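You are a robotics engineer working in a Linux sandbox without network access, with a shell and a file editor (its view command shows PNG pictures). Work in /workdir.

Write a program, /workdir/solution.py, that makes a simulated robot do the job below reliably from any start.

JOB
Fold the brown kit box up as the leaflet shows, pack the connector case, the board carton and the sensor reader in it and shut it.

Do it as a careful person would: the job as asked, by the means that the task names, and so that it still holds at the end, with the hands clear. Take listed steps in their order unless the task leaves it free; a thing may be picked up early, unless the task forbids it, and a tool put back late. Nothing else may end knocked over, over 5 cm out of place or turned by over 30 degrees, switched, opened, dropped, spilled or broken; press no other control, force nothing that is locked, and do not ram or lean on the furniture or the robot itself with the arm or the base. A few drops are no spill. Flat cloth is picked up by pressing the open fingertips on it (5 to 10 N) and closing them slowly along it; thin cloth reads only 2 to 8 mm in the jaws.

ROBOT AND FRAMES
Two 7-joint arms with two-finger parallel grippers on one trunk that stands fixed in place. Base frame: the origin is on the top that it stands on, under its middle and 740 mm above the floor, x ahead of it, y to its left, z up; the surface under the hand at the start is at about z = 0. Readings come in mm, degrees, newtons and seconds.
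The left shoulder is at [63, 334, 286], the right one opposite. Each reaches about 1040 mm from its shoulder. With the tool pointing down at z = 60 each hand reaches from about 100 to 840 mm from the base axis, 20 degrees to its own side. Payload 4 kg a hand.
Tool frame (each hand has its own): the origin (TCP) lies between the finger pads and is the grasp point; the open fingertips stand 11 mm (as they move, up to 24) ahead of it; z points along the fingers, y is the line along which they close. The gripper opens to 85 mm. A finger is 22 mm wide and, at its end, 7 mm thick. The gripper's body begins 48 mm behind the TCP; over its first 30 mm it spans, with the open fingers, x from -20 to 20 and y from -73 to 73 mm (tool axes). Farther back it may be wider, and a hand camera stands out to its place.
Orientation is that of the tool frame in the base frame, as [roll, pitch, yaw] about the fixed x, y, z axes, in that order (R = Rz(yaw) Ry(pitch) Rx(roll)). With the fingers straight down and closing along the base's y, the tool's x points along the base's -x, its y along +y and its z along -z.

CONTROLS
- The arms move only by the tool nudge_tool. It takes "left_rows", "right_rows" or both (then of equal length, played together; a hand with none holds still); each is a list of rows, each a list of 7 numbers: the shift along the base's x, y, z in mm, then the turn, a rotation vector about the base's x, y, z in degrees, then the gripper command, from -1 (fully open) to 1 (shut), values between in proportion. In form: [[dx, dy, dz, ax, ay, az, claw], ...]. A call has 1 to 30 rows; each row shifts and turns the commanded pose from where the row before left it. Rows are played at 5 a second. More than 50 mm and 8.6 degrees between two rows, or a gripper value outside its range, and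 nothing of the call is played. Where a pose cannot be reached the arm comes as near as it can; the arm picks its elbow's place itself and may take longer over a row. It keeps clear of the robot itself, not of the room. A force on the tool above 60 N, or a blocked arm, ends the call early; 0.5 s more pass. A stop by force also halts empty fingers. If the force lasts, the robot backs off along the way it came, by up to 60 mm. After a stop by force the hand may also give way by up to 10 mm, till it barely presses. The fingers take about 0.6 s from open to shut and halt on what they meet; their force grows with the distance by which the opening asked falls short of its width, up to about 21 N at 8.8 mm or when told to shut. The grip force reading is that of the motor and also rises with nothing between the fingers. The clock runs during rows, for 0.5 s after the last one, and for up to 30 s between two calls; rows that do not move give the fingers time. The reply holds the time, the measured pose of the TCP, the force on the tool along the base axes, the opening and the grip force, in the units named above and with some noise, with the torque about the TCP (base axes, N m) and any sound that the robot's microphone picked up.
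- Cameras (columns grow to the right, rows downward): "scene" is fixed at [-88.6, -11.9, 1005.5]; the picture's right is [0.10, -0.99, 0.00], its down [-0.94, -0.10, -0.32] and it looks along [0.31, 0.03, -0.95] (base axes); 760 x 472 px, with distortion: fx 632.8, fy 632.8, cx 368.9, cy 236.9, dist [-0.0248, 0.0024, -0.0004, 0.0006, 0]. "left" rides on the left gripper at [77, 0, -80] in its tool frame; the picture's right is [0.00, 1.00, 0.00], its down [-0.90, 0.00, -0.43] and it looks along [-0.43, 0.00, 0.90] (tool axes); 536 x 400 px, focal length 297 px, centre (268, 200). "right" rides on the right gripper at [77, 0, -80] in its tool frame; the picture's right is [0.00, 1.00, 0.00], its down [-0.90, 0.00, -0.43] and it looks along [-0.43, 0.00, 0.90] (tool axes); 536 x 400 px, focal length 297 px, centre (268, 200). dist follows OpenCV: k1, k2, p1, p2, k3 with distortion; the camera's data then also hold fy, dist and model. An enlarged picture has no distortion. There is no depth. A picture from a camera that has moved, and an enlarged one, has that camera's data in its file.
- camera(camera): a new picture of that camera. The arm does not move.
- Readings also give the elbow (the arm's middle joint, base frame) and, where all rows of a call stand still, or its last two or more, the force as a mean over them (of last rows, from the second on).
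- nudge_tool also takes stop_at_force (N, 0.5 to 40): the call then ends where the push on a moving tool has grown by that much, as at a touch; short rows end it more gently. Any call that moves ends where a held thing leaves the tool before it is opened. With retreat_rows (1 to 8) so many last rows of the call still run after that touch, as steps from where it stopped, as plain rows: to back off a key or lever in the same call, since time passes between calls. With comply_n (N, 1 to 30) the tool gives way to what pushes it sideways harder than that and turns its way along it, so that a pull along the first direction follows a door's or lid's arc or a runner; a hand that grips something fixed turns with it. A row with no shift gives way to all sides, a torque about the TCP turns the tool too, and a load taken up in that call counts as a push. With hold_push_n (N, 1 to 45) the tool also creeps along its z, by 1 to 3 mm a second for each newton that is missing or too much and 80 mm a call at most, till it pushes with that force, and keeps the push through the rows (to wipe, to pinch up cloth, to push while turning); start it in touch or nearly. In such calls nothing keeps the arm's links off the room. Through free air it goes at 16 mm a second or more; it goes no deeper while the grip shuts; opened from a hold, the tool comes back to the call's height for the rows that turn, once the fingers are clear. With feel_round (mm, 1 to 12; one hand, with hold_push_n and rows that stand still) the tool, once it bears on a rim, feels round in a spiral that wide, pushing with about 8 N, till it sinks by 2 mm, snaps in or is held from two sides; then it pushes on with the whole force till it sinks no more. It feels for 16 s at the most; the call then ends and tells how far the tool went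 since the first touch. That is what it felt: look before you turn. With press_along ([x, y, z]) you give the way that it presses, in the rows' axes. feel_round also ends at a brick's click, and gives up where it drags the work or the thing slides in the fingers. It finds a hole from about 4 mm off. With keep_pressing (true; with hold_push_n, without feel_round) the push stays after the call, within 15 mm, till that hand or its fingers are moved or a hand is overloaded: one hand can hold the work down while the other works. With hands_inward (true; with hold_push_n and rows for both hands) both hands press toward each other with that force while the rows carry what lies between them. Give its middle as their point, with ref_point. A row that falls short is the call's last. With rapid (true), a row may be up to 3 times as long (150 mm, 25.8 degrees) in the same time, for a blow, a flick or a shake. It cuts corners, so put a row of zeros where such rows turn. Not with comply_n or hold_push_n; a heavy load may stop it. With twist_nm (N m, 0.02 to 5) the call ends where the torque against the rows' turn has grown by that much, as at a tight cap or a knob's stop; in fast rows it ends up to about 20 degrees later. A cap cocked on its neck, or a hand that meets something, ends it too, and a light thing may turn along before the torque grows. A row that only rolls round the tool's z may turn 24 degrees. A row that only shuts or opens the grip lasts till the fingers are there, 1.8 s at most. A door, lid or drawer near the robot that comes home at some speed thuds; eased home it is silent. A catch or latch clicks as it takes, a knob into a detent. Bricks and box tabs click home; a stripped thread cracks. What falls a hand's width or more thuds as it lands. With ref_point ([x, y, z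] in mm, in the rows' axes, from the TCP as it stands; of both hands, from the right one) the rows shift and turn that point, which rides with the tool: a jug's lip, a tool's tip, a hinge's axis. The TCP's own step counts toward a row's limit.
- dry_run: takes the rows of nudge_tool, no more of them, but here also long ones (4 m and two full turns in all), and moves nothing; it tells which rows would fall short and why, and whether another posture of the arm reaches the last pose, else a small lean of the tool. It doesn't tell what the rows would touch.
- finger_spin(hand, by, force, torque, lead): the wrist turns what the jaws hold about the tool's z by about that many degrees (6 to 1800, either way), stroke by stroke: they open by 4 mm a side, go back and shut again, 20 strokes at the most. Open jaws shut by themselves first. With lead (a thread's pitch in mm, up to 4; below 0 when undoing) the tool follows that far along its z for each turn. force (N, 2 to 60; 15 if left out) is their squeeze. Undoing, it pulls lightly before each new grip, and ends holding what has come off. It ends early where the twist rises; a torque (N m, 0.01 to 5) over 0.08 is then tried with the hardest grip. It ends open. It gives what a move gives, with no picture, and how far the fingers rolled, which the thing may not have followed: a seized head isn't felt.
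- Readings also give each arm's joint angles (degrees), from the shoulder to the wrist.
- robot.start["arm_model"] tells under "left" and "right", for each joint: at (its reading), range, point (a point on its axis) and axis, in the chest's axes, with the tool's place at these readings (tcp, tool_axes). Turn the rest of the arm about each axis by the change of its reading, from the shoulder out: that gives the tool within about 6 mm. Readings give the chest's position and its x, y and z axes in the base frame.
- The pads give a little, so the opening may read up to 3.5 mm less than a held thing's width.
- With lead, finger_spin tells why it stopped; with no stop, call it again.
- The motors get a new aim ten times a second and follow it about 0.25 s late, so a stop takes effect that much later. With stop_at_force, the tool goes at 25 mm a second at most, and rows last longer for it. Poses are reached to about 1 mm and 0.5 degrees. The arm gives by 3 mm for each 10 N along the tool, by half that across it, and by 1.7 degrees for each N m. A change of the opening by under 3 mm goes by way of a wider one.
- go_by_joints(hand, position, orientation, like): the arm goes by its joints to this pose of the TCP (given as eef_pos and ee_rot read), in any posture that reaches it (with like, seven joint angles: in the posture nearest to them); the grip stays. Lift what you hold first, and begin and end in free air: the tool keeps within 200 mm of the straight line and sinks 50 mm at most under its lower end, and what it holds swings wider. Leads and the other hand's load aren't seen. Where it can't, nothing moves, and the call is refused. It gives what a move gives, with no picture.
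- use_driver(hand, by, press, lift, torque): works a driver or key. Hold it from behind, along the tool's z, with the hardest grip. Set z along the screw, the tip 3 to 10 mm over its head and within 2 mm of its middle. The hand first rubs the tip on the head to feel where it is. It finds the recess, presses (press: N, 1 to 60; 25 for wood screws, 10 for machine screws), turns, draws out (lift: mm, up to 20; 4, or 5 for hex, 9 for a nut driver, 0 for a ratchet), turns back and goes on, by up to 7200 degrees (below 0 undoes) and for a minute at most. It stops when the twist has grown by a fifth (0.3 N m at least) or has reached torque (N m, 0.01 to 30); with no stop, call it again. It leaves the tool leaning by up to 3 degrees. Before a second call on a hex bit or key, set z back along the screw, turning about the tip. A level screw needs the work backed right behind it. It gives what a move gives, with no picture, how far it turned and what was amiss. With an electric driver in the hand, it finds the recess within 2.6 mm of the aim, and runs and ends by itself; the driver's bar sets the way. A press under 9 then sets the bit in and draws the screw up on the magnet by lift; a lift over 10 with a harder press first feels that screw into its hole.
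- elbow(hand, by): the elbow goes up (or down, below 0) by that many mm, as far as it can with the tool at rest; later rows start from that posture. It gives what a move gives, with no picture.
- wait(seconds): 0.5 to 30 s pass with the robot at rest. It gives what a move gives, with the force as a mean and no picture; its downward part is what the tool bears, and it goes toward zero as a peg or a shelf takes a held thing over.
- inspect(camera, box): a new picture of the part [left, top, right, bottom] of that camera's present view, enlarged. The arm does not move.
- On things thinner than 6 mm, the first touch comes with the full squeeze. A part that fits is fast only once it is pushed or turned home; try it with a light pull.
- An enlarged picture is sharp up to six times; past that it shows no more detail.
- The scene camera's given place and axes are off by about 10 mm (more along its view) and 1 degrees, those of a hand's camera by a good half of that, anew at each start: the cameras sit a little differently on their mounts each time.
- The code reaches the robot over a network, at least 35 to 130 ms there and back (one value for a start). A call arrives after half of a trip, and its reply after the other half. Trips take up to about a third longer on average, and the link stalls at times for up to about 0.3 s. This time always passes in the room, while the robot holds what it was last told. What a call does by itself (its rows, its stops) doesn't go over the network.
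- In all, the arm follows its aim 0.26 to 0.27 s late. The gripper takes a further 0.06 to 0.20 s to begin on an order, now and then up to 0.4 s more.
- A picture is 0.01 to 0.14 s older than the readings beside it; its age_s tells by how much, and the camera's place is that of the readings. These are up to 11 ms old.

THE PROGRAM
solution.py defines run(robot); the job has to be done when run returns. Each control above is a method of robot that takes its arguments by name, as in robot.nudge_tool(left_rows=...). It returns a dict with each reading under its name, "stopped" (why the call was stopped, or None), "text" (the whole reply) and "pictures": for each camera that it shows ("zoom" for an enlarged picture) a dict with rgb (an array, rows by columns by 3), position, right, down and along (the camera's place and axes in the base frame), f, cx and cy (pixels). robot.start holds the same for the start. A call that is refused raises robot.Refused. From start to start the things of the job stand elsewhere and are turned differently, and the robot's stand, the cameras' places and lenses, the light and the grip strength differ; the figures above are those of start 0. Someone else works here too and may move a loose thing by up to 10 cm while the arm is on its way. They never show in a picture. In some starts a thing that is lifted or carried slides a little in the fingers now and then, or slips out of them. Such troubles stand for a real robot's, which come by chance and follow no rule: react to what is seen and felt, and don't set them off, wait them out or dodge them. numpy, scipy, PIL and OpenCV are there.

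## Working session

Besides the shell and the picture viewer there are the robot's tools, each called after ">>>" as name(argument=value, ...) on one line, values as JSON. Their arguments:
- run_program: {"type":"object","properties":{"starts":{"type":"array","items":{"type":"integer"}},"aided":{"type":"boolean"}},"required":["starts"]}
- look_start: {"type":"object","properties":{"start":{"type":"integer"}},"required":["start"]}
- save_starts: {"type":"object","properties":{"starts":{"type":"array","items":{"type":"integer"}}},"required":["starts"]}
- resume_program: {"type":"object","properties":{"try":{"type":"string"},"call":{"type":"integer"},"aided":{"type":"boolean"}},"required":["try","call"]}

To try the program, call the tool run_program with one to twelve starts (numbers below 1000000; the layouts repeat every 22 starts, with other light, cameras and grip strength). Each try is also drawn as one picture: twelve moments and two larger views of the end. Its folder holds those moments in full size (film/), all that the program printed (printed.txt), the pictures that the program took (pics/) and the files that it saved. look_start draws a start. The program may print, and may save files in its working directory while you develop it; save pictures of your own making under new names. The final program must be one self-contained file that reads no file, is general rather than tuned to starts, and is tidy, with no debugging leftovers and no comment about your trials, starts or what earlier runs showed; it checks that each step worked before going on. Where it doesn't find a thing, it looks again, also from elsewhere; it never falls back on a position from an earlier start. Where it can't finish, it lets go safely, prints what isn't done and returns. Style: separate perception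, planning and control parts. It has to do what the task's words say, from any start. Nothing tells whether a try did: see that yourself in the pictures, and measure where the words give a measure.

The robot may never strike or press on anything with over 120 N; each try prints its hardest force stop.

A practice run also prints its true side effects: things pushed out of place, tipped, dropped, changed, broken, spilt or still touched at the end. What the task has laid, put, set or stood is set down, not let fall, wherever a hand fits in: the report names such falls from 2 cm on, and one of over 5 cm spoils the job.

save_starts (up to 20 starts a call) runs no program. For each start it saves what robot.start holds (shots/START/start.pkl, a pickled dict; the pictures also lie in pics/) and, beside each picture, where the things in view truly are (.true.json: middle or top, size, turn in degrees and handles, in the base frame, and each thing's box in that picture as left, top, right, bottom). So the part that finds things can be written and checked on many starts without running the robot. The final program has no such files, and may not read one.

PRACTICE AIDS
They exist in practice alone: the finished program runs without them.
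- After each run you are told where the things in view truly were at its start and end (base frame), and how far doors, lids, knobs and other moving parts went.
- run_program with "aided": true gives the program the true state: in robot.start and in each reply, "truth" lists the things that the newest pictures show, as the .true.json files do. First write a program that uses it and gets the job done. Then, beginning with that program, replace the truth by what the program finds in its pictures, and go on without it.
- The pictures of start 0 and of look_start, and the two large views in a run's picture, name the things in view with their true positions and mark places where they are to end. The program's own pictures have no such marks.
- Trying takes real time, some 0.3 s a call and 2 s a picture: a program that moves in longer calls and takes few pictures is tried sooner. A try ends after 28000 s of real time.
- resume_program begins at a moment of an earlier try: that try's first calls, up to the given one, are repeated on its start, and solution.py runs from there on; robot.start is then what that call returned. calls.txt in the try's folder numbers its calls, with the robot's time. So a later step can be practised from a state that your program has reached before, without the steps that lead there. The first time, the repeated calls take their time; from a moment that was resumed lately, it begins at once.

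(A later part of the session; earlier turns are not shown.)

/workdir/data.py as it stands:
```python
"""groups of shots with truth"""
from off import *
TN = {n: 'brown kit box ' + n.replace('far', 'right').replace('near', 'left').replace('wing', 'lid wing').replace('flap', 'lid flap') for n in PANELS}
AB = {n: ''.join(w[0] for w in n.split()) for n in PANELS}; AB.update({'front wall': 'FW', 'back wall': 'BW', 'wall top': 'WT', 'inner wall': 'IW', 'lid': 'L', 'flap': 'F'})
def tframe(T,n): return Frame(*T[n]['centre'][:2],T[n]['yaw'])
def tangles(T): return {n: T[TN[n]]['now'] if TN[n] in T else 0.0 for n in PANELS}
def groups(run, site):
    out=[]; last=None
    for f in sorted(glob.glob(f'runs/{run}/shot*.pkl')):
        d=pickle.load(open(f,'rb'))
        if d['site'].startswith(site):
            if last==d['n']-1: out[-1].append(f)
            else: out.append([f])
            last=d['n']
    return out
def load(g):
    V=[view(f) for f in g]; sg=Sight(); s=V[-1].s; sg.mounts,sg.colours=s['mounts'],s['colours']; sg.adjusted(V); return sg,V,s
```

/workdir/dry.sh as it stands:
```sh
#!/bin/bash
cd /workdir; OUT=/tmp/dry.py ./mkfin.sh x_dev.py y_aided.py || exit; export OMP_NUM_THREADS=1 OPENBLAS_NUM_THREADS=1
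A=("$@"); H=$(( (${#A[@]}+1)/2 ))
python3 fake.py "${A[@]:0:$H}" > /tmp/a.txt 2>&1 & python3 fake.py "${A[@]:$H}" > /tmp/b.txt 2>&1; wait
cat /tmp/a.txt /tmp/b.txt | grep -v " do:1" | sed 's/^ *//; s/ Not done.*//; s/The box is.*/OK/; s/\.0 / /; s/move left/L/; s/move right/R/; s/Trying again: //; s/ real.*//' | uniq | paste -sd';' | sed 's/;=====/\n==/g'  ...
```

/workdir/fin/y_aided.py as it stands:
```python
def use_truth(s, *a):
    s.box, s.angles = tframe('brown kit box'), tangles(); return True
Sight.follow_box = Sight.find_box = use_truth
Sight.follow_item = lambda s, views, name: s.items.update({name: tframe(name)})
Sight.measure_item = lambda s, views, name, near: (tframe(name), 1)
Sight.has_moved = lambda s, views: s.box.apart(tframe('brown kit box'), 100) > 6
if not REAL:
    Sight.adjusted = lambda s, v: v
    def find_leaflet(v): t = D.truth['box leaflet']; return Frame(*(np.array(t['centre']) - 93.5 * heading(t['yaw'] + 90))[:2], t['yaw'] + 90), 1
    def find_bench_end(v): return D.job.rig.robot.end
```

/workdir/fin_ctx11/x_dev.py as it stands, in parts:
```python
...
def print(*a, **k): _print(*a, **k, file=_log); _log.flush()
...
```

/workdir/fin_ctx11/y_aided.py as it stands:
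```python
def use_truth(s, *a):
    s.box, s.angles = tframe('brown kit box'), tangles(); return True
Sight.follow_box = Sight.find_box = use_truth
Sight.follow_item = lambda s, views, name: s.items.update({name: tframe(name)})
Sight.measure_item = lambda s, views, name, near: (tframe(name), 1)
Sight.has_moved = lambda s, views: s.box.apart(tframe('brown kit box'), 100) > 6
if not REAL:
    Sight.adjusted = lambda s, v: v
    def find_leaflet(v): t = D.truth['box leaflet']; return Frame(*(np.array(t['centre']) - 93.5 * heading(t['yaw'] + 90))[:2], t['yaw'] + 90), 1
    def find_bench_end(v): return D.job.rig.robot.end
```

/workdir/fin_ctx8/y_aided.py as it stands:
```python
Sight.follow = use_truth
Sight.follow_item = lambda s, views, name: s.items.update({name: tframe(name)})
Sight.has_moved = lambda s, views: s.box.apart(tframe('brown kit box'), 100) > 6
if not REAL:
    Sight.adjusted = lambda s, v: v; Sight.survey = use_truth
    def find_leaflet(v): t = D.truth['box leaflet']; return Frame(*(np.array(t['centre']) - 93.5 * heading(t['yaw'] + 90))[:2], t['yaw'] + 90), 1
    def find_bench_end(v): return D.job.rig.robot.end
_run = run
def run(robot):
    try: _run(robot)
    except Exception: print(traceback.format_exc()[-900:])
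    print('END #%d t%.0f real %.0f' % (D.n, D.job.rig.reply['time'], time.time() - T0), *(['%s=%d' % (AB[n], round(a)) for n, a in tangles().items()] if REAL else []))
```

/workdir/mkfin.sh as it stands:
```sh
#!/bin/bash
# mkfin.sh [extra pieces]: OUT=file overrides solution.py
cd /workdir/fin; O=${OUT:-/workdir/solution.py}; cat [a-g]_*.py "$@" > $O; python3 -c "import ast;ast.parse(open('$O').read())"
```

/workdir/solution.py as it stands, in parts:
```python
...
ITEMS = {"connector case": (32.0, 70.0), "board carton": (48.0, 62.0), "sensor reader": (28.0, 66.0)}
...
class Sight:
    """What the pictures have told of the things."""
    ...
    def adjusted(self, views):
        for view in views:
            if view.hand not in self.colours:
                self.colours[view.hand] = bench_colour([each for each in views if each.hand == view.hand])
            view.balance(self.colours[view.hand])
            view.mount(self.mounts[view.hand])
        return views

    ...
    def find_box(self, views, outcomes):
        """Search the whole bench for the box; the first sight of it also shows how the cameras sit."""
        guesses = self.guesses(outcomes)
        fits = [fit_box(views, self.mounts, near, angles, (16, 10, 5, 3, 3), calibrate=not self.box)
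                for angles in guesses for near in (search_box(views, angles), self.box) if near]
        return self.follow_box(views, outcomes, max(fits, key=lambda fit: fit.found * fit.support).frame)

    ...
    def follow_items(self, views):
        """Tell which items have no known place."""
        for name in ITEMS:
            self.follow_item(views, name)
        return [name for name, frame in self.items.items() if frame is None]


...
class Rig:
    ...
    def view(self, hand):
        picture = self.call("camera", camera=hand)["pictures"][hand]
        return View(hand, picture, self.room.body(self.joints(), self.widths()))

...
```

```bash
cd /workdir; sed -i "s/t\['yaw'\] + 90), 1$/t['yaw'] + 90)/" fin/y_aided.py; W=330 ./dry.sh 3 18; cat > t_items3.py <<'E'
from data import *
# real code path on the surveys that were fooled
for run,lo,hi in (('073_start13',0,17),('073_start20',0,17)):
    fs=[f for f in sorted(glob.glob(f'runs/{run}/shot*.pkl')) if lo<=int(f[-7:-4])<=hi][:6]; V=[view(f) for f in fs]; T=V[-1].s['truth']
    sg=Sight(); print(sg.find_box(sg.adjusted(V),()),sg.follow_items(V),[round(float(np.linalg.norm(sg.items[n].centre-tframe(T,n).centre)),1) for n in ITEMS],'leaf',find_leaflet(V).centre)
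E
python3 t_items3.py; ./mkfin.sh; md5sum solution.py
```

```text
===== 3;!  begin:1714 -0.5 r-lamp | 23 lj7;L -90 0 48 0 z10 n4 351 198 > 322 355;R -90 0 28 15 z10 n4 328 -178 > 325 -245;L 90 9 32 0 z10 n4 257 265 > 322 278;L 90 0 32 0 z49 n7 322 278 > 198 -49;L -90 0 48 0 z49 n7 322 355 > 274 -49;R 0 0 66 15 z49 n4 325 -245 > 232 -46;OK;END #450 t796
== 18;L -90 27 32 0 z10 n4 254 303 > 240 285;R 0 4 66 80 z10 n4 286 -95 > 325 -245;L -90 0 48 0 z10 n4 348 370 > 322 355;L -90 14 32 0 z80 n7 240 285 > 198 -49;L -90 0 48 0 z49 n7 322 355 > 274 -49;R 0 4 66 80 z49 n4 325 -245 > 232 -46;! shut shut:1600 -2.5 r-lamp | 6 rj4;OK;END #458 t848
True [] [1.2, 1.2, 1.3] leaf [398. -24.   0.]
True [] [1.0, 0.8, 0.4] leaf [393.9  47.1   0. ]
395e579e2656afd13911e35e625fd404  solution.py
```

>>> run_program(starts=[110,111,112,113,114,115,116,117,119,126,127])

```text
start 110: the program ran to its end; ended at 925 s after 451 calls; force stops 0; side effects: none; picture: runs/075_start110/film.png
truly, at the start (base frame, mm): brown kit box middle [152.0, -25.0, 2.0], turned -60.0 degrees; connector case middle [272.0, 316.0, 9.0], turned -127.0 degrees; brown kit box inside top [154.0, -24.0, 3.0], turned -60.0 degrees; board carton middle [183.0, 201.0, 9.0], turned 22.0 degrees; sensor reader middle [236.0, -201.0, 9.0], turned -159.0 degrees; box leaflet middle [518.0, -38.0, 133.0], turned -89.0 degrees; brown kit box right lid wing middle [325.0, -24.0, 2.0], turned to 0.0 degrees (shut 90.0, open 0.0); brown kit box right back ear middle [266.0, -70.0, 2.0], turned to 0.0 degrees (shut 90.0, open 0.0); brown kit box lid flap middle [337.0, 82.0, 2.0], turned to 0.0 degrees (shut 90.0, open 0.0); brown kit box lid middle [280.0, 49.0, 2.0], turned to -0.0 degrees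 (shut 90.0, open 0.0); brown kit box back wall middle [218.0, 13.0, 2.0], turned to -0.0 degrees (shut 90.0, open 0.0); brown kit box right side middle [201.0, -108.0, 2.0], turned to 0.0 degrees (shut 90.0, open 0.0); brown kit box left lid wing middle [239.0, 124.0, 2.0], turned to 0.0 degrees (shut 90.0, open 0.0); brown kit box left back ear middle [170.0, 96.0, 2.0], turned to 0.0 degrees (shut 90.0, open 0.0); brown kit box right front ear middle [134.0, -147.0, 2.0], turned to -0.0 degrees (shut 90.0, open 0.0)
truly, at the end (base frame, mm): brown kit box middle [238.0, -51.0, 2.0], turned -1.0 degrees; brown kit box inside top [238.0, -49.0, 3.0], turned -1.0 degrees; brown kit box wall top middle [237.0, -105.0, 41.0], turned to 81.9 degrees (shut 90.0, open 0.0); brown kit box lid flap middle [238.0, -96.0, 34.0], turned to 88.8 degrees (shut 90.0, open 0.0); brown kit box back wall middle [239.0, 7.0, 21.0], turned to 86.2 degrees (shut 90.0, open 0.0); brown kit box front wall middle [237.0, -108.0, 21.0], turned to 89.3 degrees (shut 90.0, open 0.0); brown kit box inner wall middle [238.0, -101.0, 22.0], turned to 97.0 degrees (shut 90.0, open 0.0); brown kit box lid middle [238.0, -44.0, 45.0], turned to 89.1 degrees (shut 90.0, open 0.0); brown kit box right front ear middle [290.0, -105.0, 21.0], turned to 89.5 degrees (shut 90.0, open 0.0); brown kit box right back ear middle [293.0, 2.0, 21.0], turned to 89.2 degrees (shut 90.0, open 0.0); brown kit box left lid wing middle [165.0, -46.0, 31.0], turned to 87.5 degrees (shut 90.0, open 0.0); brown kit box right lid wing middle [310.0, -48.0, 31.0], turned to 88.6 degrees (shut 90.0, open 0.0); brown kit box left side middle [161.0, -50.0, 21.0], turned to 88.6 degrees (shut 90.0, open 0.0); brown kit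 box right side middle [315.0, -52.0, 21.0], turned to 89.7 degrees (shut 90.0, open 0.0); box leaflet middle [518.0, -38.0, 133.0], turned -89.0 degrees
truly, parts that move: brown kit box right lid wing turns from 90 (shut) to 0 (open) degrees: 0 at the start, 0 to 163.9 on the way, 88.6 at the end; brown kit box right back ear turns from 90 (shut) to 0 (open) degrees: 0 at the start, -78.6 to 161.5 on the way, 89.2 at the end; brown kit box lid flap turns from 90 (shut) to 0 (open) degrees: 0 at the start, -0.1 to 118.1 on the way, 88.8 at the end; brown kit box lid turns from 90 (shut) to 0 (open) degrees: -0 at the start, -0 to 89.9 on the way, 89.1 at the end; brown kit box back wall turns from 90 (shut) to 0 (open) degrees: -0 at the start, -0.3 to 90.7 on the way, 86.2 at the end; brown kit box right side turns from 90 (shut) to 0 (open) degrees: 0 at the start, 0 to 160.8 on the way, 89.7 at the end; brown kit box left lid wing turns from 90 (shut) to 0 (open) degrees: 0 at the start, 0 to 164.7 on the way, 87.5 at the end; brown kit box left back ear turns from 90 (shut) to 0 (open) degrees: 0 at the start, -77.8 to 152.9 on the way, 89.1 at the end
The box is folded, packed and shut.

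start 111: the program ran to its end; ended at 1007 s after 462 calls; force stops 0; side effects: none; picture: runs/075_start111/film.png
truly, at the start (base frame, mm): brown kit box middle [78.0, 160.0, 2.0], turned -125.0 degrees; connector case middle [178.0, 377.0, 9.0], turned 160.0 degrees; brown kit box inside top [79.0, 159.0, 3.0], turned -125.0 degrees; board carton middle [300.0, 427.0, 9.0], turned -144.0 degrees; sensor reader middle [112.0, -118.0, 9.0], turned -5.0 degrees; box leaflet middle [488.0, 164.0, 133.0], turned -92.0 degrees; brown kit box lid flap middle [253.0, 36.0, 2.0], turned to 0.0 degrees (shut 90.0, open 0.0); brown kit box left lid wing middle [250.0, 144.0, 2.0], turned to 0.0 degrees (shut 90.0, open 0.0); brown kit box lid middle [198.0, 75.0, 2.0], turned to -0.0 degrees (shut 90.0, open 0.0); brown kit box left back ear middle [195.0, 194.0, 2.0], turned to 0.0 degrees (shut 90.0, open 0.0); brown kit box right lid wing middle [151.0, 3.0, 2.0], turned to 0.0 degrees (shut 90.0, open 0.0); brown kit box back wall middle [140.0, 116.0, 2.0], turned to -0.0 degrees (shut 90.0, open 0.0); hub hood middle [245.0, 825.0, 40.0], turned -90.0 degrees; brown kit box right back ear middle [85.0, 38.0, 2.0], turned to 0.0 degrees (shut 90.0, open 0.0); brown kit box left side middle [133.0, 238.0, 2.0], turned to 0.0 degrees (shut 90.0, open 0.0)
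truly, at the end (base frame, mm): brown kit box middle [237.0, -51.0, 2.0], turned -2.0 degrees; brown kit box inside top [237.0, -49.0, 3.0], turned -2.0 degrees; brown kit box wall top middle [235.0, -104.0, 41.0], turned to 81.9 degrees (shut 90.0, open 0.0); brown kit box lid flap middle [235.0, -96.0, 30.0], turned to 87.7 degrees (shut 90.0, open 0.0); brown kit box front wall middle [235.0, -107.0, 21.0], turned to 89.2 degrees (shut 90.0, open 0.0); brown kit box back wall middle [239.0, 7.0, 21.0], turned to 86.5 degrees (shut 90.0, open 0.0); brown kit box inner wall middle [235.0, -100.0, 22.0], turned to 96.9 degrees (shut 90.0, open 0.0); brown kit box lid middle [237.0, -43.0, 43.0], turned to 90.9 degrees (shut 90.0, open 0.0); brown kit box right front ear middle [287.0, -106.0, 22.0], turned to 89.5 degrees (shut 90.0, open 0.0); brown kit box right back ear middle [294.0, 1.0, 21.0], turned to 89.1 degrees (shut 90.0, open 0.0); brown kit box left lid wing middle [165.0, -43.0, 29.0], turned to 87.0 degrees (shut 90.0, open 0.0); brown kit box right lid wing middle [309.0, -49.0, 29.0], turned to 89.0 degrees (shut 90.0, open 0.0); brown kit box right side middle [314.0, -54.0, 21.0], turned to 88.6 degrees (shut 90.0, open 0.0); brown kit box left side middle [160.0, -47.0, 21.0], turned to 88.6 degrees (shut 90.0, open 0.0); box leaflet middle [491.0, 167.0, 133.0], turned -92.0 degrees
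truly, parts that move: brown kit box lid flap turns from 90 (shut) to 0 (open) degrees: 0 at the start, -0.1 to 109.4 on the way, 87.7 at the end; brown kit box left lid wing turns from 90 (shut) to 0 (open) degrees: 0 at the start, 0 to 164.4 on the way, 87 at the end; brown kit box lid turns from 90 (shut) to 0 (open) degrees: -0 at the start, -0.1 to 90.9 on the way, 90.9 at the end; brown kit box left back ear turns from 90 (shut) to 0 (open) degrees: 0 at the start, -72.6 to 150.5 on the way, 89.1 at the end; brown kit box right lid wing turns from 90 (shut) to 0 (open) degrees: 0 at the start, 0 to 165.3 on the way, 89 at the end; brown kit box back wall turns from 90 (shut) to 0 (open) degrees: -0 at the start, -0.2 to 90.7 on the way, 86.5 at the end; brown kit box right back ear turns from 90 (shut) to 0 (open) degrees: 0 at the start, -78.6 to 153.5 on the way, 89.1 at the end; brown kit box left side turns from 90 (shut) to 0 (open) degrees: 0 at the start, 0 to 159.8 on the way, 88.6 at the end
The box is folded, packed and shut.

start 112: the program ran to its end; ended at 1050 s after 486 calls; force stops 0; side effects: none; picture: runs/075_start112/film.png
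truly, at the start (base frame, mm): brown kit box middle [158.0, 11.0, 2.0], turned -115.0 degrees; connector case middle [323.0, 147.0, 9.0], turned -168.0 degrees; brown kit box inside top [160.0, 10.0, 3.0], turned -115.0 degrees; board carton middle [228.0, 163.0, 9.0], turned 104.0 degrees; sensor reader middle [160.0, -264.0, 9.0], turned 66.0 degrees; box leaflet middle [498.0, 87.0, 133.0], turned -96.0 degrees; brown kit box lid flap middle [351.0, -81.0, 2.0], turned to -0.0 degrees (shut 90.0, open 0.0); brown kit box right lid wing middle [257.0, -131.0, 2.0], turned to 0.0 degrees (shut 90.0, open 0.0); brown kit box lid middle [291.0, -53.0, 2.0], turned to -0.0 degrees (shut 90.0, open 0.0); brown kit box left lid wing middle [330.0, 24.0, 2.0], turned to 0.0 degrees (shut 90.0, open 0.0); brown kit box right back ear middle [185.0, -108.0, 2.0], turned to 0.0 degrees (shut 90.0, open 0.0); brown kit box left back ear middle [268.0, 65.0, 2.0], turned to 0.0 degrees (shut 90.0, open 0.0); brown kit box back wall middle [227.0, -22.0, 2.0], turned to 0.0 degrees (shut 90.0, open 0.0); brown kit box left side middle [200.0, 97.0, 2.0], turned to -0.0 degrees (shut 90.0, open 0.0); brown kit box right side middle [117.0, -76.0, 2.0], turned to -0.0 degrees (shut 90.0, open 0.0); brown kit box left front ear middle [129.0, 130.0, 2.0], turned to 0.0 degrees (shut 90.0, open 0.0)
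truly, at the end (base frame, mm): brown kit box middle [237.0, -51.0, 2.0], turned -2.0 degrees; brown kit box inside top [237.0, -49.0, 3.0], turned -2.0 degrees; brown kit box wall top middle [235.0, -105.0, 41.0], turned to 82.4 degrees (shut 90.0, open 0.0); brown kit box lid flap middle [236.0, -96.0, 30.0], turned to 87.6 degrees (shut 90.0, open 0.0); brown kit box front wall middle [235.0, -108.0, 21.0], turned to 89.2 degrees (shut 90.0, open 0.0); brown kit box back wall middle [238.0, 7.0, 21.0], turned to 86.4 degrees (shut 90.0, open 0.0); brown kit box inner wall middle [236.0, -101.0, 22.0], turned to 96.5 degrees (shut 90.0, open 0.0); brown kit box lid middle [237.0, -44.0, 43.0], turned to 91.0 degrees (shut 90.0, open 0.0); brown kit box right front ear middle [288.0, -106.0, 22.0], turned to 89.5 degrees (shut 90.0, open 0.0); brown kit box right back ear middle [293.0, 1.0, 21.0], turned to 89.1 degrees (shut 90.0, open 0.0); brown kit box left lid wing middle [164.0, -45.0, 29.0], turned to 86.8 degrees (shut 90.0, open 0.0); brown kit box right lid wing middle [310.0, -49.0, 29.0], turned to 86.7 degrees (shut 90.0, open 0.0); brown kit box right side middle [314.0, -53.0, 21.0], turned to 88.6 degrees (shut 90.0, open 0.0); brown kit box left side middle [160.0, -49.0, 21.0], turned to 88.8 degrees (shut 90.0, open 0.0); box leaflet middle [498.0, 87.0, 133.0], turned -96.0 degrees
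truly, parts that move: brown kit box lid flap turns from 90 (shut) to 0 (open) degrees: -0 at the start, -0.1 to 109.9 on the way, 87.6 at the end; brown kit box right lid wing turns from 90 (shut) to 0 (open) degrees: 0 at the start, 0 to 163.1 on the way, 86.7 at the end; brown kit box lid turns from 90 (shut) to 0 (open) degrees: -0 at the start, -0 to 91 on the way, 91 at the end; brown kit box left lid wing turns from 90 (shut) to 0 (open) degrees: 0 at the start, 0 to 163.2 on the way, 86.8 at the end; brown kit box right back ear turns from 90 (shut) to 0 (open) degrees: 0 at the start, -77.7 to 155.7 on the way, 89.1 at the end; brown kit box left back ear turns from 90 (shut) to 0 (open) degrees: 0 at the start, -78.5 to 154.9 on the way, 89.2 at the end; brown kit box back wall turns from 90 (shut) to 0 (open) degrees: 0 at the start, -0.2 to 90.7 on the way, 86.4 at the end; brown kit box left side turns from 90 (shut) to 0 (open) degrees: -0 at the start, -0 to 160.8 on the way, 88.8 at the end
A motion failed: stopped in row 15 (left hand): the held thing left the tool; the commanded pose is now the measured one
The box is folded, packed and shut.

start 113: the program ran to its end; ended at 1001 s after 475 calls; force stops 0; side effects: none; picture: runs/075_start113/film.png
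truly, at the start (base frame, mm): brown kit box middle [154.0, -48.0, 2.0], turned -60.0 degrees; connector case middle [257.0, 265.0, 9.0], turned -138.0 degrees; brown kit box inside top [156.0, -47.0, 3.0], turned -60.0 degrees; board carton middle [351.0, 198.0, 9.0], turned 164.0 degrees; sensor reader middle [328.0, -178.0, 9.0], turned 67.0 degrees; box leaflet middle [504.0, 0.0, 133.0], turned -90.0 degrees; brown kit box lid flap middle [339.0, 59.0, 2.0], turned to 0.0 degrees (shut 90.0, open 0.0); brown kit box right lid wing middle [327.0, -48.0, 2.0], turned to 0.0 degrees (shut 90.0, open 0.0); brown kit box right back ear middle [268.0, -93.0, 2.0], turned to 0.0 degrees (shut 90.0, open 0.0); brown kit box left lid wing middle [241.0, 101.0, 2.0], turned to 0.0 degrees (shut 90.0, open 0.0); brown kit box lid middle [282.0, 25.0, 2.0], turned to -0.0 degrees (shut 90.0, open 0.0); brown kit box right side middle [202.0, -132.0, 2.0], turned to 0.0 degrees (shut 90.0, open 0.0); brown kit box back wall middle [220.0, -10.0, 2.0], turned to -0.0 degrees (shut 90.0, open 0.0); brown kit box right front ear middle [135.0, -170.0, 2.0], turned to -0.0 degrees (shut 90.0, open 0.0); brown kit box left back ear middle [172.0, 72.0, 2.0], turned to 0.0 degrees (shut 90.0, open 0.0)
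truly, at the end (base frame, mm): brown kit box middle [237.0, -51.0, 2.0], turned -2.0 degrees; brown kit box inside top [237.0, -49.0, 3.0], turned -2.0 degrees; brown kit box wall top middle [235.0, -104.0, 41.0], turned to 81.3 degrees (shut 90.0, open 0.0); brown kit box lid flap middle [236.0, -96.0, 30.0], turned to 87.7 degrees (shut 90.0, open 0.0); brown kit box back wall middle [239.0, 7.0, 21.0], turned to 86.5 degrees (shut 90.0, open 0.0); brown kit box front wall middle [235.0, -107.0, 21.0], turned to 89.3 degrees (shut 90.0, open 0.0); brown kit box inner wall middle [235.0, -100.0, 22.0], turned to 97.5 degrees (shut 90.0, open 0.0); brown kit box lid middle [238.0, -43.0, 43.0], turned to 90.9 degrees (shut 90.0, open 0.0); brown kit box right front ear middle [288.0, -106.0, 22.0], turned to 89.5 degrees (shut 90.0, open 0.0); brown kit box right back ear middle [294.0, 1.0, 21.0], turned to 89.1 degrees (shut 90.0, open 0.0); brown kit box left lid wing middle [165.0, -43.0, 29.0], turned to 88.5 degrees (shut 90.0, open 0.0); brown kit box right lid wing middle [310.0, -49.0, 29.0], turned to 86.8 degrees (shut 90.0, open 0.0); brown kit box left side middle [160.0, -48.0, 21.0], turned to 88.6 degrees (shut 90.0, open 0.0); brown kit box right side middle [314.0, -53.0, 21.0], turned to 88.6 degrees (shut 90.0, open 0.0); box leaflet middle [504.0, 0.0, 133.0], turned -90.0 degrees
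truly, parts that move: brown kit box lid flap turns from 90 (shut) to 0 (open) degrees: 0 at the start, -0.1 to 110.5 on the way, 87.7 at the end; brown kit box right lid wing turns from 90 (shut) to 0 (open) degrees: 0 at the start, 0 to 163.8 on the way, 86.8 at the end; brown kit box right back ear turns from 90 (shut) to 0 (open) degrees: 0 at the start, -77.7 to 153.9 on the way, 89.1 at the end; brown kit box left lid wing turns from 90 (shut) to 0 (open) degrees: 0 at the start, 0 to 162.5 on the way, 88.5 at the end; brown kit box lid turns from 90 (shut) to 0 (open) degrees: -0 at the start, -0 to 91 on the way, 90.9 at the end; brown kit box right side turns from 90 (shut) to 0 (open) degrees: 0 at the start, 0 to 160.6 on the way, 88.6 at the end; brown kit box back wall turns from 90 (shut) to 0 (open) degrees: -0 at the start, -0.3 to 90.7 on the way, 86.5 at the end; brown kit box right front ear turns from 90 (shut) to 0 (open) degrees: -0 at the start, -75.1 to 166.7 on the way, 89.5 at the end
A motion failed: the sensor reader is not where it was
The box is folded, packed and shut.

start 114: the program ran to its end; ended at 1080 s after 521 calls; force stops 0; side effects: none; picture: runs/075_start114/film.png
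truly, at the start (base frame, mm): brown kit box middle [69.0, 165.0, 2.0], turned -115.0 degrees; connector case middle [184.0, 381.0, 9.0], turned -169.0 degrees; brown kit box inside top [70.0, 164.0, 3.0], turned -115.0 degrees; board carton middle [291.0, 377.0, 9.0], turned -137.0 degrees; sensor reader middle [80.0, -81.0, 9.0], turned 139.0 degrees; box leaflet middle [483.0, 42.0, 133.0], turned -93.0 degrees; brown kit box lid flap middle [263.0, 76.0, 2.0], turned to 0.0 degrees (shut 90.0, open 0.0); brown kit box lid middle [202.0, 103.0, 2.0], turned to -0.0 degrees (shut 90.0, open 0.0); brown kit box left lid wing middle [240.0, 181.0, 2.0], turned to 0.0 degrees (shut 90.0, open 0.0); brown kit box right lid wing middle [169.0, 24.0, 2.0], turned to 0.0 degrees (shut 90.0, open 0.0); brown kit box back wall middle [138.0, 133.0, 2.0], turned to -0.0 degrees (shut 90.0, open 0.0); brown kit box left back ear middle [177.0, 220.0, 2.0], turned to 0.0 degrees (shut 90.0, open 0.0); brown kit box right back ear middle [97.0, 46.0, 2.0], turned to 0.0 degrees (shut 90.0, open 0.0); brown kit box left side middle [109.0, 252.0, 2.0], turned to 0.0 degrees (shut 90.0, open 0.0); brown kit box right side middle [29.0, 77.0, 2.0], turned to 0.0 degrees (shut 90.0, open 0.0)
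truly, at the end (base frame, mm): brown kit box middle [239.0, -49.0, 2.0], turned -2.0 degrees; brown kit box inside top [239.0, -47.0, 3.0], turned -2.0 degrees; brown kit box wall top middle [236.0, -102.0, 41.0], turned to 81.7 degrees (shut 90.0, open 0.0); brown kit box lid flap middle [237.0, -94.0, 30.0], turned to 87.7 degrees (shut 90.0, open 0.0); brown kit box back wall middle [241.0, 9.0, 21.0], turned to 86.4 degrees (shut 90.0, open 0.0); brown kit box front wall middle [236.0, -106.0, 21.0], turned to 89.3 degrees (shut 90.0, open 0.0); brown kit box inner wall middle [236.0, -98.0, 22.0], turned to 97.2 degrees (shut 90.0, open 0.0); brown kit box lid middle [239.0, -41.0, 43.0], turned to 90.9 degrees (shut 90.0, open 0.0); brown kit box right front ear middle [289.0, -104.0, 22.0], turned to 89.5 degrees (shut 90.0, open 0.0); brown kit box right back ear middle [295.0, 2.0, 21.0], turned to 89.2 degrees (shut 90.0, open 0.0); brown kit box left lid wing middle [166.0, -41.0, 29.0], turned to 86.7 degrees (shut 90.0, open 0.0); brown kit box right lid wing middle [311.0, -47.0, 29.0], turned to 88.6 degrees (shut 90.0, open 0.0); brown kit box left side middle [162.0, -46.0, 21.0], turned to 88.6 degrees (shut 90.0, open 0.0); brown kit box right side middle [315.0, -52.0, 21.0], turned to 88.6 degrees (shut 90.0, open 0.0); box leaflet middle [486.0, 44.0, 133.0], turned -93.0 degrees
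truly, parts that move: brown kit box lid flap turns from 90 (shut) to 0 (open) degrees: 0 at the start, -0.1 to 107 on the way, 87.7 at the end; brown kit box lid turns from 90 (shut) to 0 (open) degrees: -0 at the start, -0 to 90.9 on the way, 90.9 at the end; brown kit box left lid wing turns from 90 (shut) to 0 (open) degrees: 0 at the start, -0.1 to 163.5 on the way, 86.7 at the end; brown kit box right lid wing turns from 90 (shut) to 0 (open) degrees: 0 at the start, -0.1 to 164.4 on the way, 88.6 at the end; brown kit box back wall turns from 90 (shut) to 0 (open) degrees: -0 at the start, -0.2 to 90.7 on the way, 86.4 at the end; brown kit box left back ear turns from 90 (shut) to 0 (open) degrees: 0 at the start, -77.7 to 152.4 on the way, 89.1 at the end; brown kit box right back ear turns from 90 (shut) to 0 (open) degrees: 0 at the start, -74.2 to 157.8 on the way, 89.2 at the end; brown kit box left side turns from 90 (shut) to 0 (open) degrees: 0 at the start, 0 to 160.5 on the way, 88.6 at the end
A motion failed: the edge slipped off the finger
A motion failed: the box is not where it was
A motion failed: the edge slipped off the finger
The box is folded, packed and shut.

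start 115: the program ran to its end; ended at 900 s after 442 calls; force stops 0; side effects: none; picture: runs/075_start115/film.png
truly, at the start (base frame, mm): brown kit box middle [169.0, -64.0, 2.0], turned -92.0 degrees; connector case middle [64.0, 165.0, 9.0], turned 88.0 degrees; brown kit box inside top [171.0, -64.0, 3.0], turned -92.0 degrees; board carton middle [285.0, 93.0, 9.0], turned -120.0 degrees; sensor reader middle [311.0, -263.0, 9.0], turned -24.0 degrees; box leaflet middle [499.0, 90.0, 133.0], turned -84.0 degrees; brown kit box right lid wing middle [316.0, -156.0, 2.0], turned to 0.0 degrees (shut 90.0, open 0.0); brown kit box right back ear middle [241.0, -163.0, 2.0], turned to 0.0 degrees (shut 90.0, open 0.0); brown kit box lid middle [316.0, -70.0, 2.0], turned to -0.0 degrees (shut 90.0, open 0.0); brown kit box lid flap middle [383.0, -72.0, 2.0], turned to 0.0 degrees (shut 90.0, open 0.0); brown kit box back wall middle [245.0, -67.0, 2.0], turned to -0.0 degrees (shut 90.0, open 0.0); brown kit box right side middle [166.0, -161.0, 2.0], turned to 0.0 degrees (shut 90.0, open 0.0); brown kit box left lid wing middle [322.0, 16.0, 2.0], turned to 0.0 degrees (shut 90.0, open 0.0); brown kit box left back ear middle [248.0, 29.0, 2.0], turned to 0.0 degrees (shut 90.0, open 0.0); brown kit box right front ear middle [88.0, -157.0, 2.0], turned to -0.0 degrees (shut 90.0, open 0.0); brown kit box front wall middle [93.0, -62.0, 2.0], turned to -0.0 degrees (shut 90.0, open 0.0)
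truly, at the end (base frame, mm): brown kit box middle [241.0, -49.0, 2.0], turned -1.0 degrees; brown kit box inside top [241.0, -47.0, 3.0], turned -1.0 degrees; brown kit box wall top middle [240.0, -102.0, 41.0], turned to 81.6 degrees (shut 90.0, open 0.0); brown kit box lid flap middle [240.0, -94.0, 29.0], turned to 87.4 degrees (shut 90.0, open 0.0); brown kit box front wall middle [240.0, -105.0, 21.0], turned to 89.3 degrees (shut 90.0, open 0.0); brown kit box back wall middle [242.0, 9.0, 21.0], turned to 86.5 degrees (shut 90.0, open 0.0); brown kit box inner wall middle [240.0, -98.0, 22.0], turned to 97.4 degrees (shut 90.0, open 0.0); brown kit box lid middle [241.0, -41.0, 42.0], turned to 91.2 degrees (shut 90.0, open 0.0); brown kit box right front ear middle [292.0, -103.0, 21.0], turned to 89.5 degrees (shut 90.0, open 0.0); brown kit box right back ear middle [297.0, 4.0, 21.0], turned to 89.2 degrees (shut 90.0, open 0.0); brown kit box left lid wing middle [169.0, -42.0, 29.0], turned to 89.1 degrees (shut 90.0, open 0.0); brown kit box right lid wing middle [313.0, -46.0, 29.0], turned to 88.6 degrees (shut 90.0, open 0.0); brown kit box right side middle [318.0, -50.0, 21.0], turned to 89.4 degrees (shut 90.0, open 0.0); brown kit box left side middle [164.0, -47.0, 21.0], turned to 88.6 degrees (shut 90.0, open 0.0); box leaflet middle [499.0, 90.0, 133.0], turned -84.0 degrees
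truly, parts that move: brown kit box right lid wing turns from 90 (shut) to 0 (open) degrees: 0 at the start, -0.1 to 165.7 on the way, 88.6 at the end; brown kit box right back ear turns from 90 (shut) to 0 (open) degrees: 0 at the start, -78.1 to 159.6 on the way, 89.2 at the end; brown kit box lid turns from 90 (shut) to 0 (open) degrees: -0 at the start, -0 to 91.3 on the way, 91.2 at the end; brown kit box lid flap turns from 90 (shut) to 0 (open) degrees: 0 at the start, -0.1 to 108.7 on the way, 87.4 at the end; brown kit box back wall turns from 90 (shut) to 0 (open) degrees: -0 at the start, -0.2 to 90.7 on the way, 86.5 at the end; brown kit box right side turns from 90 (shut) to 0 (open) degrees: 0 at the start, 0 to 160.8 on the way, 89.4 at the end; brown kit box left lid wing turns from 90 (shut) to 0 (open) degrees: 0 at the start, -0.1 to 165 on the way, 89.1 at the end; brown kit box left back ear turns from 90 (shut) to 0 (open) degrees: 0 at the start, -77 to 153.5 on the way, 89.2 at the end
The box is folded, packed and shut.

start 116: the program ran to its end; ended at 970 s after 456 calls; force stops 0; side effects: none; picture: runs/075_start116/film.png
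truly, at the start (base frame, mm): brown kit box middle [146.0, 22.0, 2.0], turned -80.0 degrees; connector case middle [3.0, 176.0, 9.0], turned -16.0 degrees; brown kit box inside top [147.0, 22.0, 3.0], turned -80.0 degrees; board carton middle [238.0, 309.0, 9.0], turned 127.0 degrees; sensor reader middle [267.0, -304.0, 9.0], turned -68.0 degrees; box leaflet middle [483.0, -78.0, 133.0], turned -97.0 degrees; brown kit box right lid wing middle [308.0, -38.0, 2.0], turned to 0.0 degrees (shut 90.0, open 0.0); brown kit box lid flap middle [357.0, 57.0, 2.0], turned to 0.0 degrees (shut 90.0, open 0.0); brown kit box lid middle [291.0, 46.0, 2.0], turned to -0.0 degrees (shut 90.0, open 0.0); brown kit box right back ear middle [236.0, -60.0, 2.0], turned to 0.0 degrees (shut 90.0, open 0.0); brown kit box back wall middle [221.0, 35.0, 2.0], turned to -0.0 degrees (shut 90.0, open 0.0); brown kit box left lid wing middle [279.0, 132.0, 2.0], turned to 0.0 degrees (shut 90.0, open 0.0); brown kit box right side middle [162.0, -73.0, 2.0], turned to 0.0 degrees (shut 90.0, open 0.0); brown kit box left back ear middle [204.0, 129.0, 2.0], turned to 0.0 degrees (shut 90.0, open 0.0); brown kit box left side middle [130.0, 117.0, 2.0], turned to 0.0 degrees (shut 90.0, open 0.0); brown kit box right front ear middle [85.0, -86.0, 2.0], turned to -0.0 degrees (shut 90.0, open 0.0)
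truly, at the end (base frame, mm): brown kit box middle [234.0, -50.0, 2.0], turned -1.0 degrees; brown kit box inside top [234.0, -49.0, 3.0], turned -1.0 degrees; brown kit box wall top middle [233.0, -104.0, 41.0], turned to 82.1 degrees (shut 90.0, open 0.0); brown kit box lid flap middle [233.0, -95.0, 30.0], turned to 87.5 degrees (shut 90.0, open 0.0); brown kit box back wall middle [235.0, 8.0, 21.0], turned to 86.5 degrees (shut 90.0, open 0.0); brown kit box front wall middle [233.0, -107.0, 21.0], turned to 89.2 degrees (shut 90.0, open 0.0); brown kit box inner wall middle [233.0, -100.0, 22.0], turned to 96.8 degrees (shut 90.0, open 0.0); brown kit box lid middle [234.0, -43.0, 43.0], turned to 91.1 degrees (shut 90.0, open 0.0); brown kit box right front ear middle [286.0, -105.0, 21.0], turned to 89.5 degrees (shut 90.0, open 0.0); brown kit box right back ear middle [290.0, 2.0, 21.0], turned to 89.2 degrees (shut 90.0, open 0.0); brown kit box left lid wing middle [162.0, -44.0, 29.0], turned to 89.1 degrees (shut 90.0, open 0.0); brown kit box right lid wing middle [307.0, -47.0, 29.0], turned to 87.0 degrees (shut 90.0, open 0.0); brown kit box right side middle [311.0, -52.0, 21.0], turned to 89.2 degrees (shut 90.0, open 0.0); brown kit box left side middle [157.0, -49.0, 21.0], turned to 88.6 degrees (shut 90.0, open 0.0); box leaflet middle [483.0, -78.0, 133.0], turned -97.0 degrees
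truly, parts that move: brown kit box right lid wing turns from 90 (shut) to 0 (open) degrees: 0 at the start, 0 to 164.1 on the way, 87 at the end; brown kit box lid flap turns from 90 (shut) to 0 (open) degrees: 0 at the start, -0.1 to 109.2 on the way, 87.5 at the end; brown kit box lid turns from 90 (shut) to 0 (open) degrees: -0 at the start, -0.5 to 91.1 on the way, 91.1 at the end; brown kit box right back ear turns from 90 (shut) to 0 (open) degrees: 0 at the start, -77.5 to 157.3 on the way, 89.2 at the end; brown kit box back wall turns from 90 (shut) to 0 (open) degrees: -0 at the start, -0.2 to 90.7 on the way, 86.5 at the end; brown kit box left lid wing turns from 90 (shut) to 0 (open) degrees: 0 at the start, 0 to 164.3 on the way, 89.1 at the end; brown kit box right side turns from 90 (shut) to 0 (open) degrees: 0 at the start, 0 to 160.5 on the way, 89.2 at the end; brown kit box left back ear turns from 90 (shut) to 0 (open) degrees: 0 at the start, -78.3 to 151.9 on the way, 89.1 at the end
The box is folded, packed and shut.

start 117: the program ran to its end; ended at 1022 s after 475 calls; force stops 0; side effects: none; picture: runs/075_start117/film.png
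truly, at the start (base frame, mm): brown kit box middle [167.0, 18.0, 2.0], turned -2.0 degrees; connector case middle [320.0, 218.0, 9.0], turned -154.0 degrees; brown kit box inside top [167.0, 19.0, 3.0], turned -2.0 degrees; board carton middle [239.0, 339.0, 9.0], turned 129.0 degrees; sensor reader middle [242.0, -243.0, 9.0], turned 148.0 degrees; box leaflet middle [514.0, 119.0, 133.0], turned -92.0 degrees; brown kit box right front ear middle [260.0, -63.0, 2.0], turned to -0.0 degrees (shut 90.0, open 0.0); brown kit box right side middle [263.0, 14.0, 2.0], turned to 0.0 degrees (shut 90.0, open 0.0); brown kit box right back ear middle [266.0, 89.0, 2.0], turned to 0.0 degrees (shut 90.0, open 0.0); brown kit box front wall middle [164.0, -59.0, 2.0], turned to -0.0 degrees (shut 90.0, open 0.0); brown kit box wall top middle [163.0, -81.0, 2.0], turned to -0.0 degrees (shut 90.0, open 0.0); brown kit box inner wall middle [162.0, -104.0, 2.0], turned to 0.0 degrees (shut 90.0, open 0.0); brown kit box right lid wing middle [259.0, 164.0, 2.0], turned to 0.0 degrees (shut 90.0, open 0.0); brown kit box back wall middle [170.0, 94.0, 2.0], turned to -0.0 degrees (shut 90.0, open 0.0); brown kit box lid flap middle [175.0, 231.0, 2.0], turned to 0.0 degrees (shut 90.0, open 0.0); brown kit box lid middle [173.0, 165.0, 2.0], turned to -0.0 degrees (shut 90.0, open 0.0)
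truly, at the end (base frame, mm): brown kit box middle [241.0, -48.0, 2.0], turned -3.0 degrees; brown kit box inside top [241.0, -47.0, 3.0], turned -3.0 degrees; brown kit box wall top middle [239.0, -102.0, 41.0], turned to 82.0 degrees (shut 90.0, open 0.0); brown kit box lid flap middle [239.0, -93.0, 30.0], turned to 87.6 degrees (shut 90.0, open 0.0); brown kit box back wall middle [244.0, 10.0, 21.0], turned to 86.5 degrees (shut 90.0, open 0.0); brown kit box front wall middle [239.0, -105.0, 21.0], turned to 89.2 degrees (shut 90.0, open 0.0); brown kit box inner wall middle [239.0, -98.0, 22.0], turned to 96.8 degrees (shut 90.0, open 0.0); brown kit box lid middle [242.0, -41.0, 43.0], turned to 91.1 degrees (shut 90.0, open 0.0); brown kit box right front ear middle [291.0, -104.0, 21.0], turned to 89.5 degrees (shut 90.0, open 0.0); brown kit box right back ear middle [298.0, 3.0, 21.0], turned to 89.2 degrees (shut 90.0, open 0.0); brown kit box left lid wing middle [169.0, -40.0, 29.0], turned to 86.8 degrees (shut 90.0, open 0.0); brown kit box right lid wing middle [314.0, -47.0, 29.0], turned to 87.2 degrees (shut 90.0, open 0.0); brown kit box right side middle [318.0, -52.0, 21.0], turned to 88.9 degrees (shut 90.0, open 0.0); brown kit box left side middle [164.0, -44.0, 21.0], turned to 88.6 degrees (shut 90.0, open 0.0); box leaflet middle [514.0, 119.0, 133.0], turned -92.0 degrees
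truly, parts that move: brown kit box right front ear turns from 90 (shut) to 0 (open) degrees: -0 at the start, -73.9 to 163.7 on the way, 89.5 at the end; brown kit box right side turns from 90 (shut) to 0 (open) degrees: 0 at the start, 0 to 160.6 on the way, 88.9 at the end; brown kit box right back ear turns from 90 (shut) to 0 (open) degrees: 0 at the start, -77.7 to 159.4 on the way, 89.2 at the end; brown kit box front wall turns from 90 (shut) to 0 (open) degrees: -0 at the start, -0.1 to 90.7 on the way, 89.2 at the end; brown kit box wall top turns from 90 (shut) to 0 (open) degrees: -0 at the start, -0.4 to 98.3 on the way, 82 at the end; brown kit box inner wall turns from 90 (shut) to 0 (open) degrees: 0 at the start, 0 to 109.1 on the way, 96.8 at the end; brown kit box right lid wing turns from 90 (shut) to 0 (open) degrees: 0 at the start, 0 to 164.3 on the way, 87.2 at the end; brown kit box back wall turns from 90 (shut) to 0 (open) degrees: -0 at the start, -0.2 to 90.7 on the way, 86.5 at the end
The box is folded, packed and shut.

start 119: the program ran to its end; ended at 856 s after 402 calls; force stops 0; side effects: none; picture: runs/075_start119/film.png
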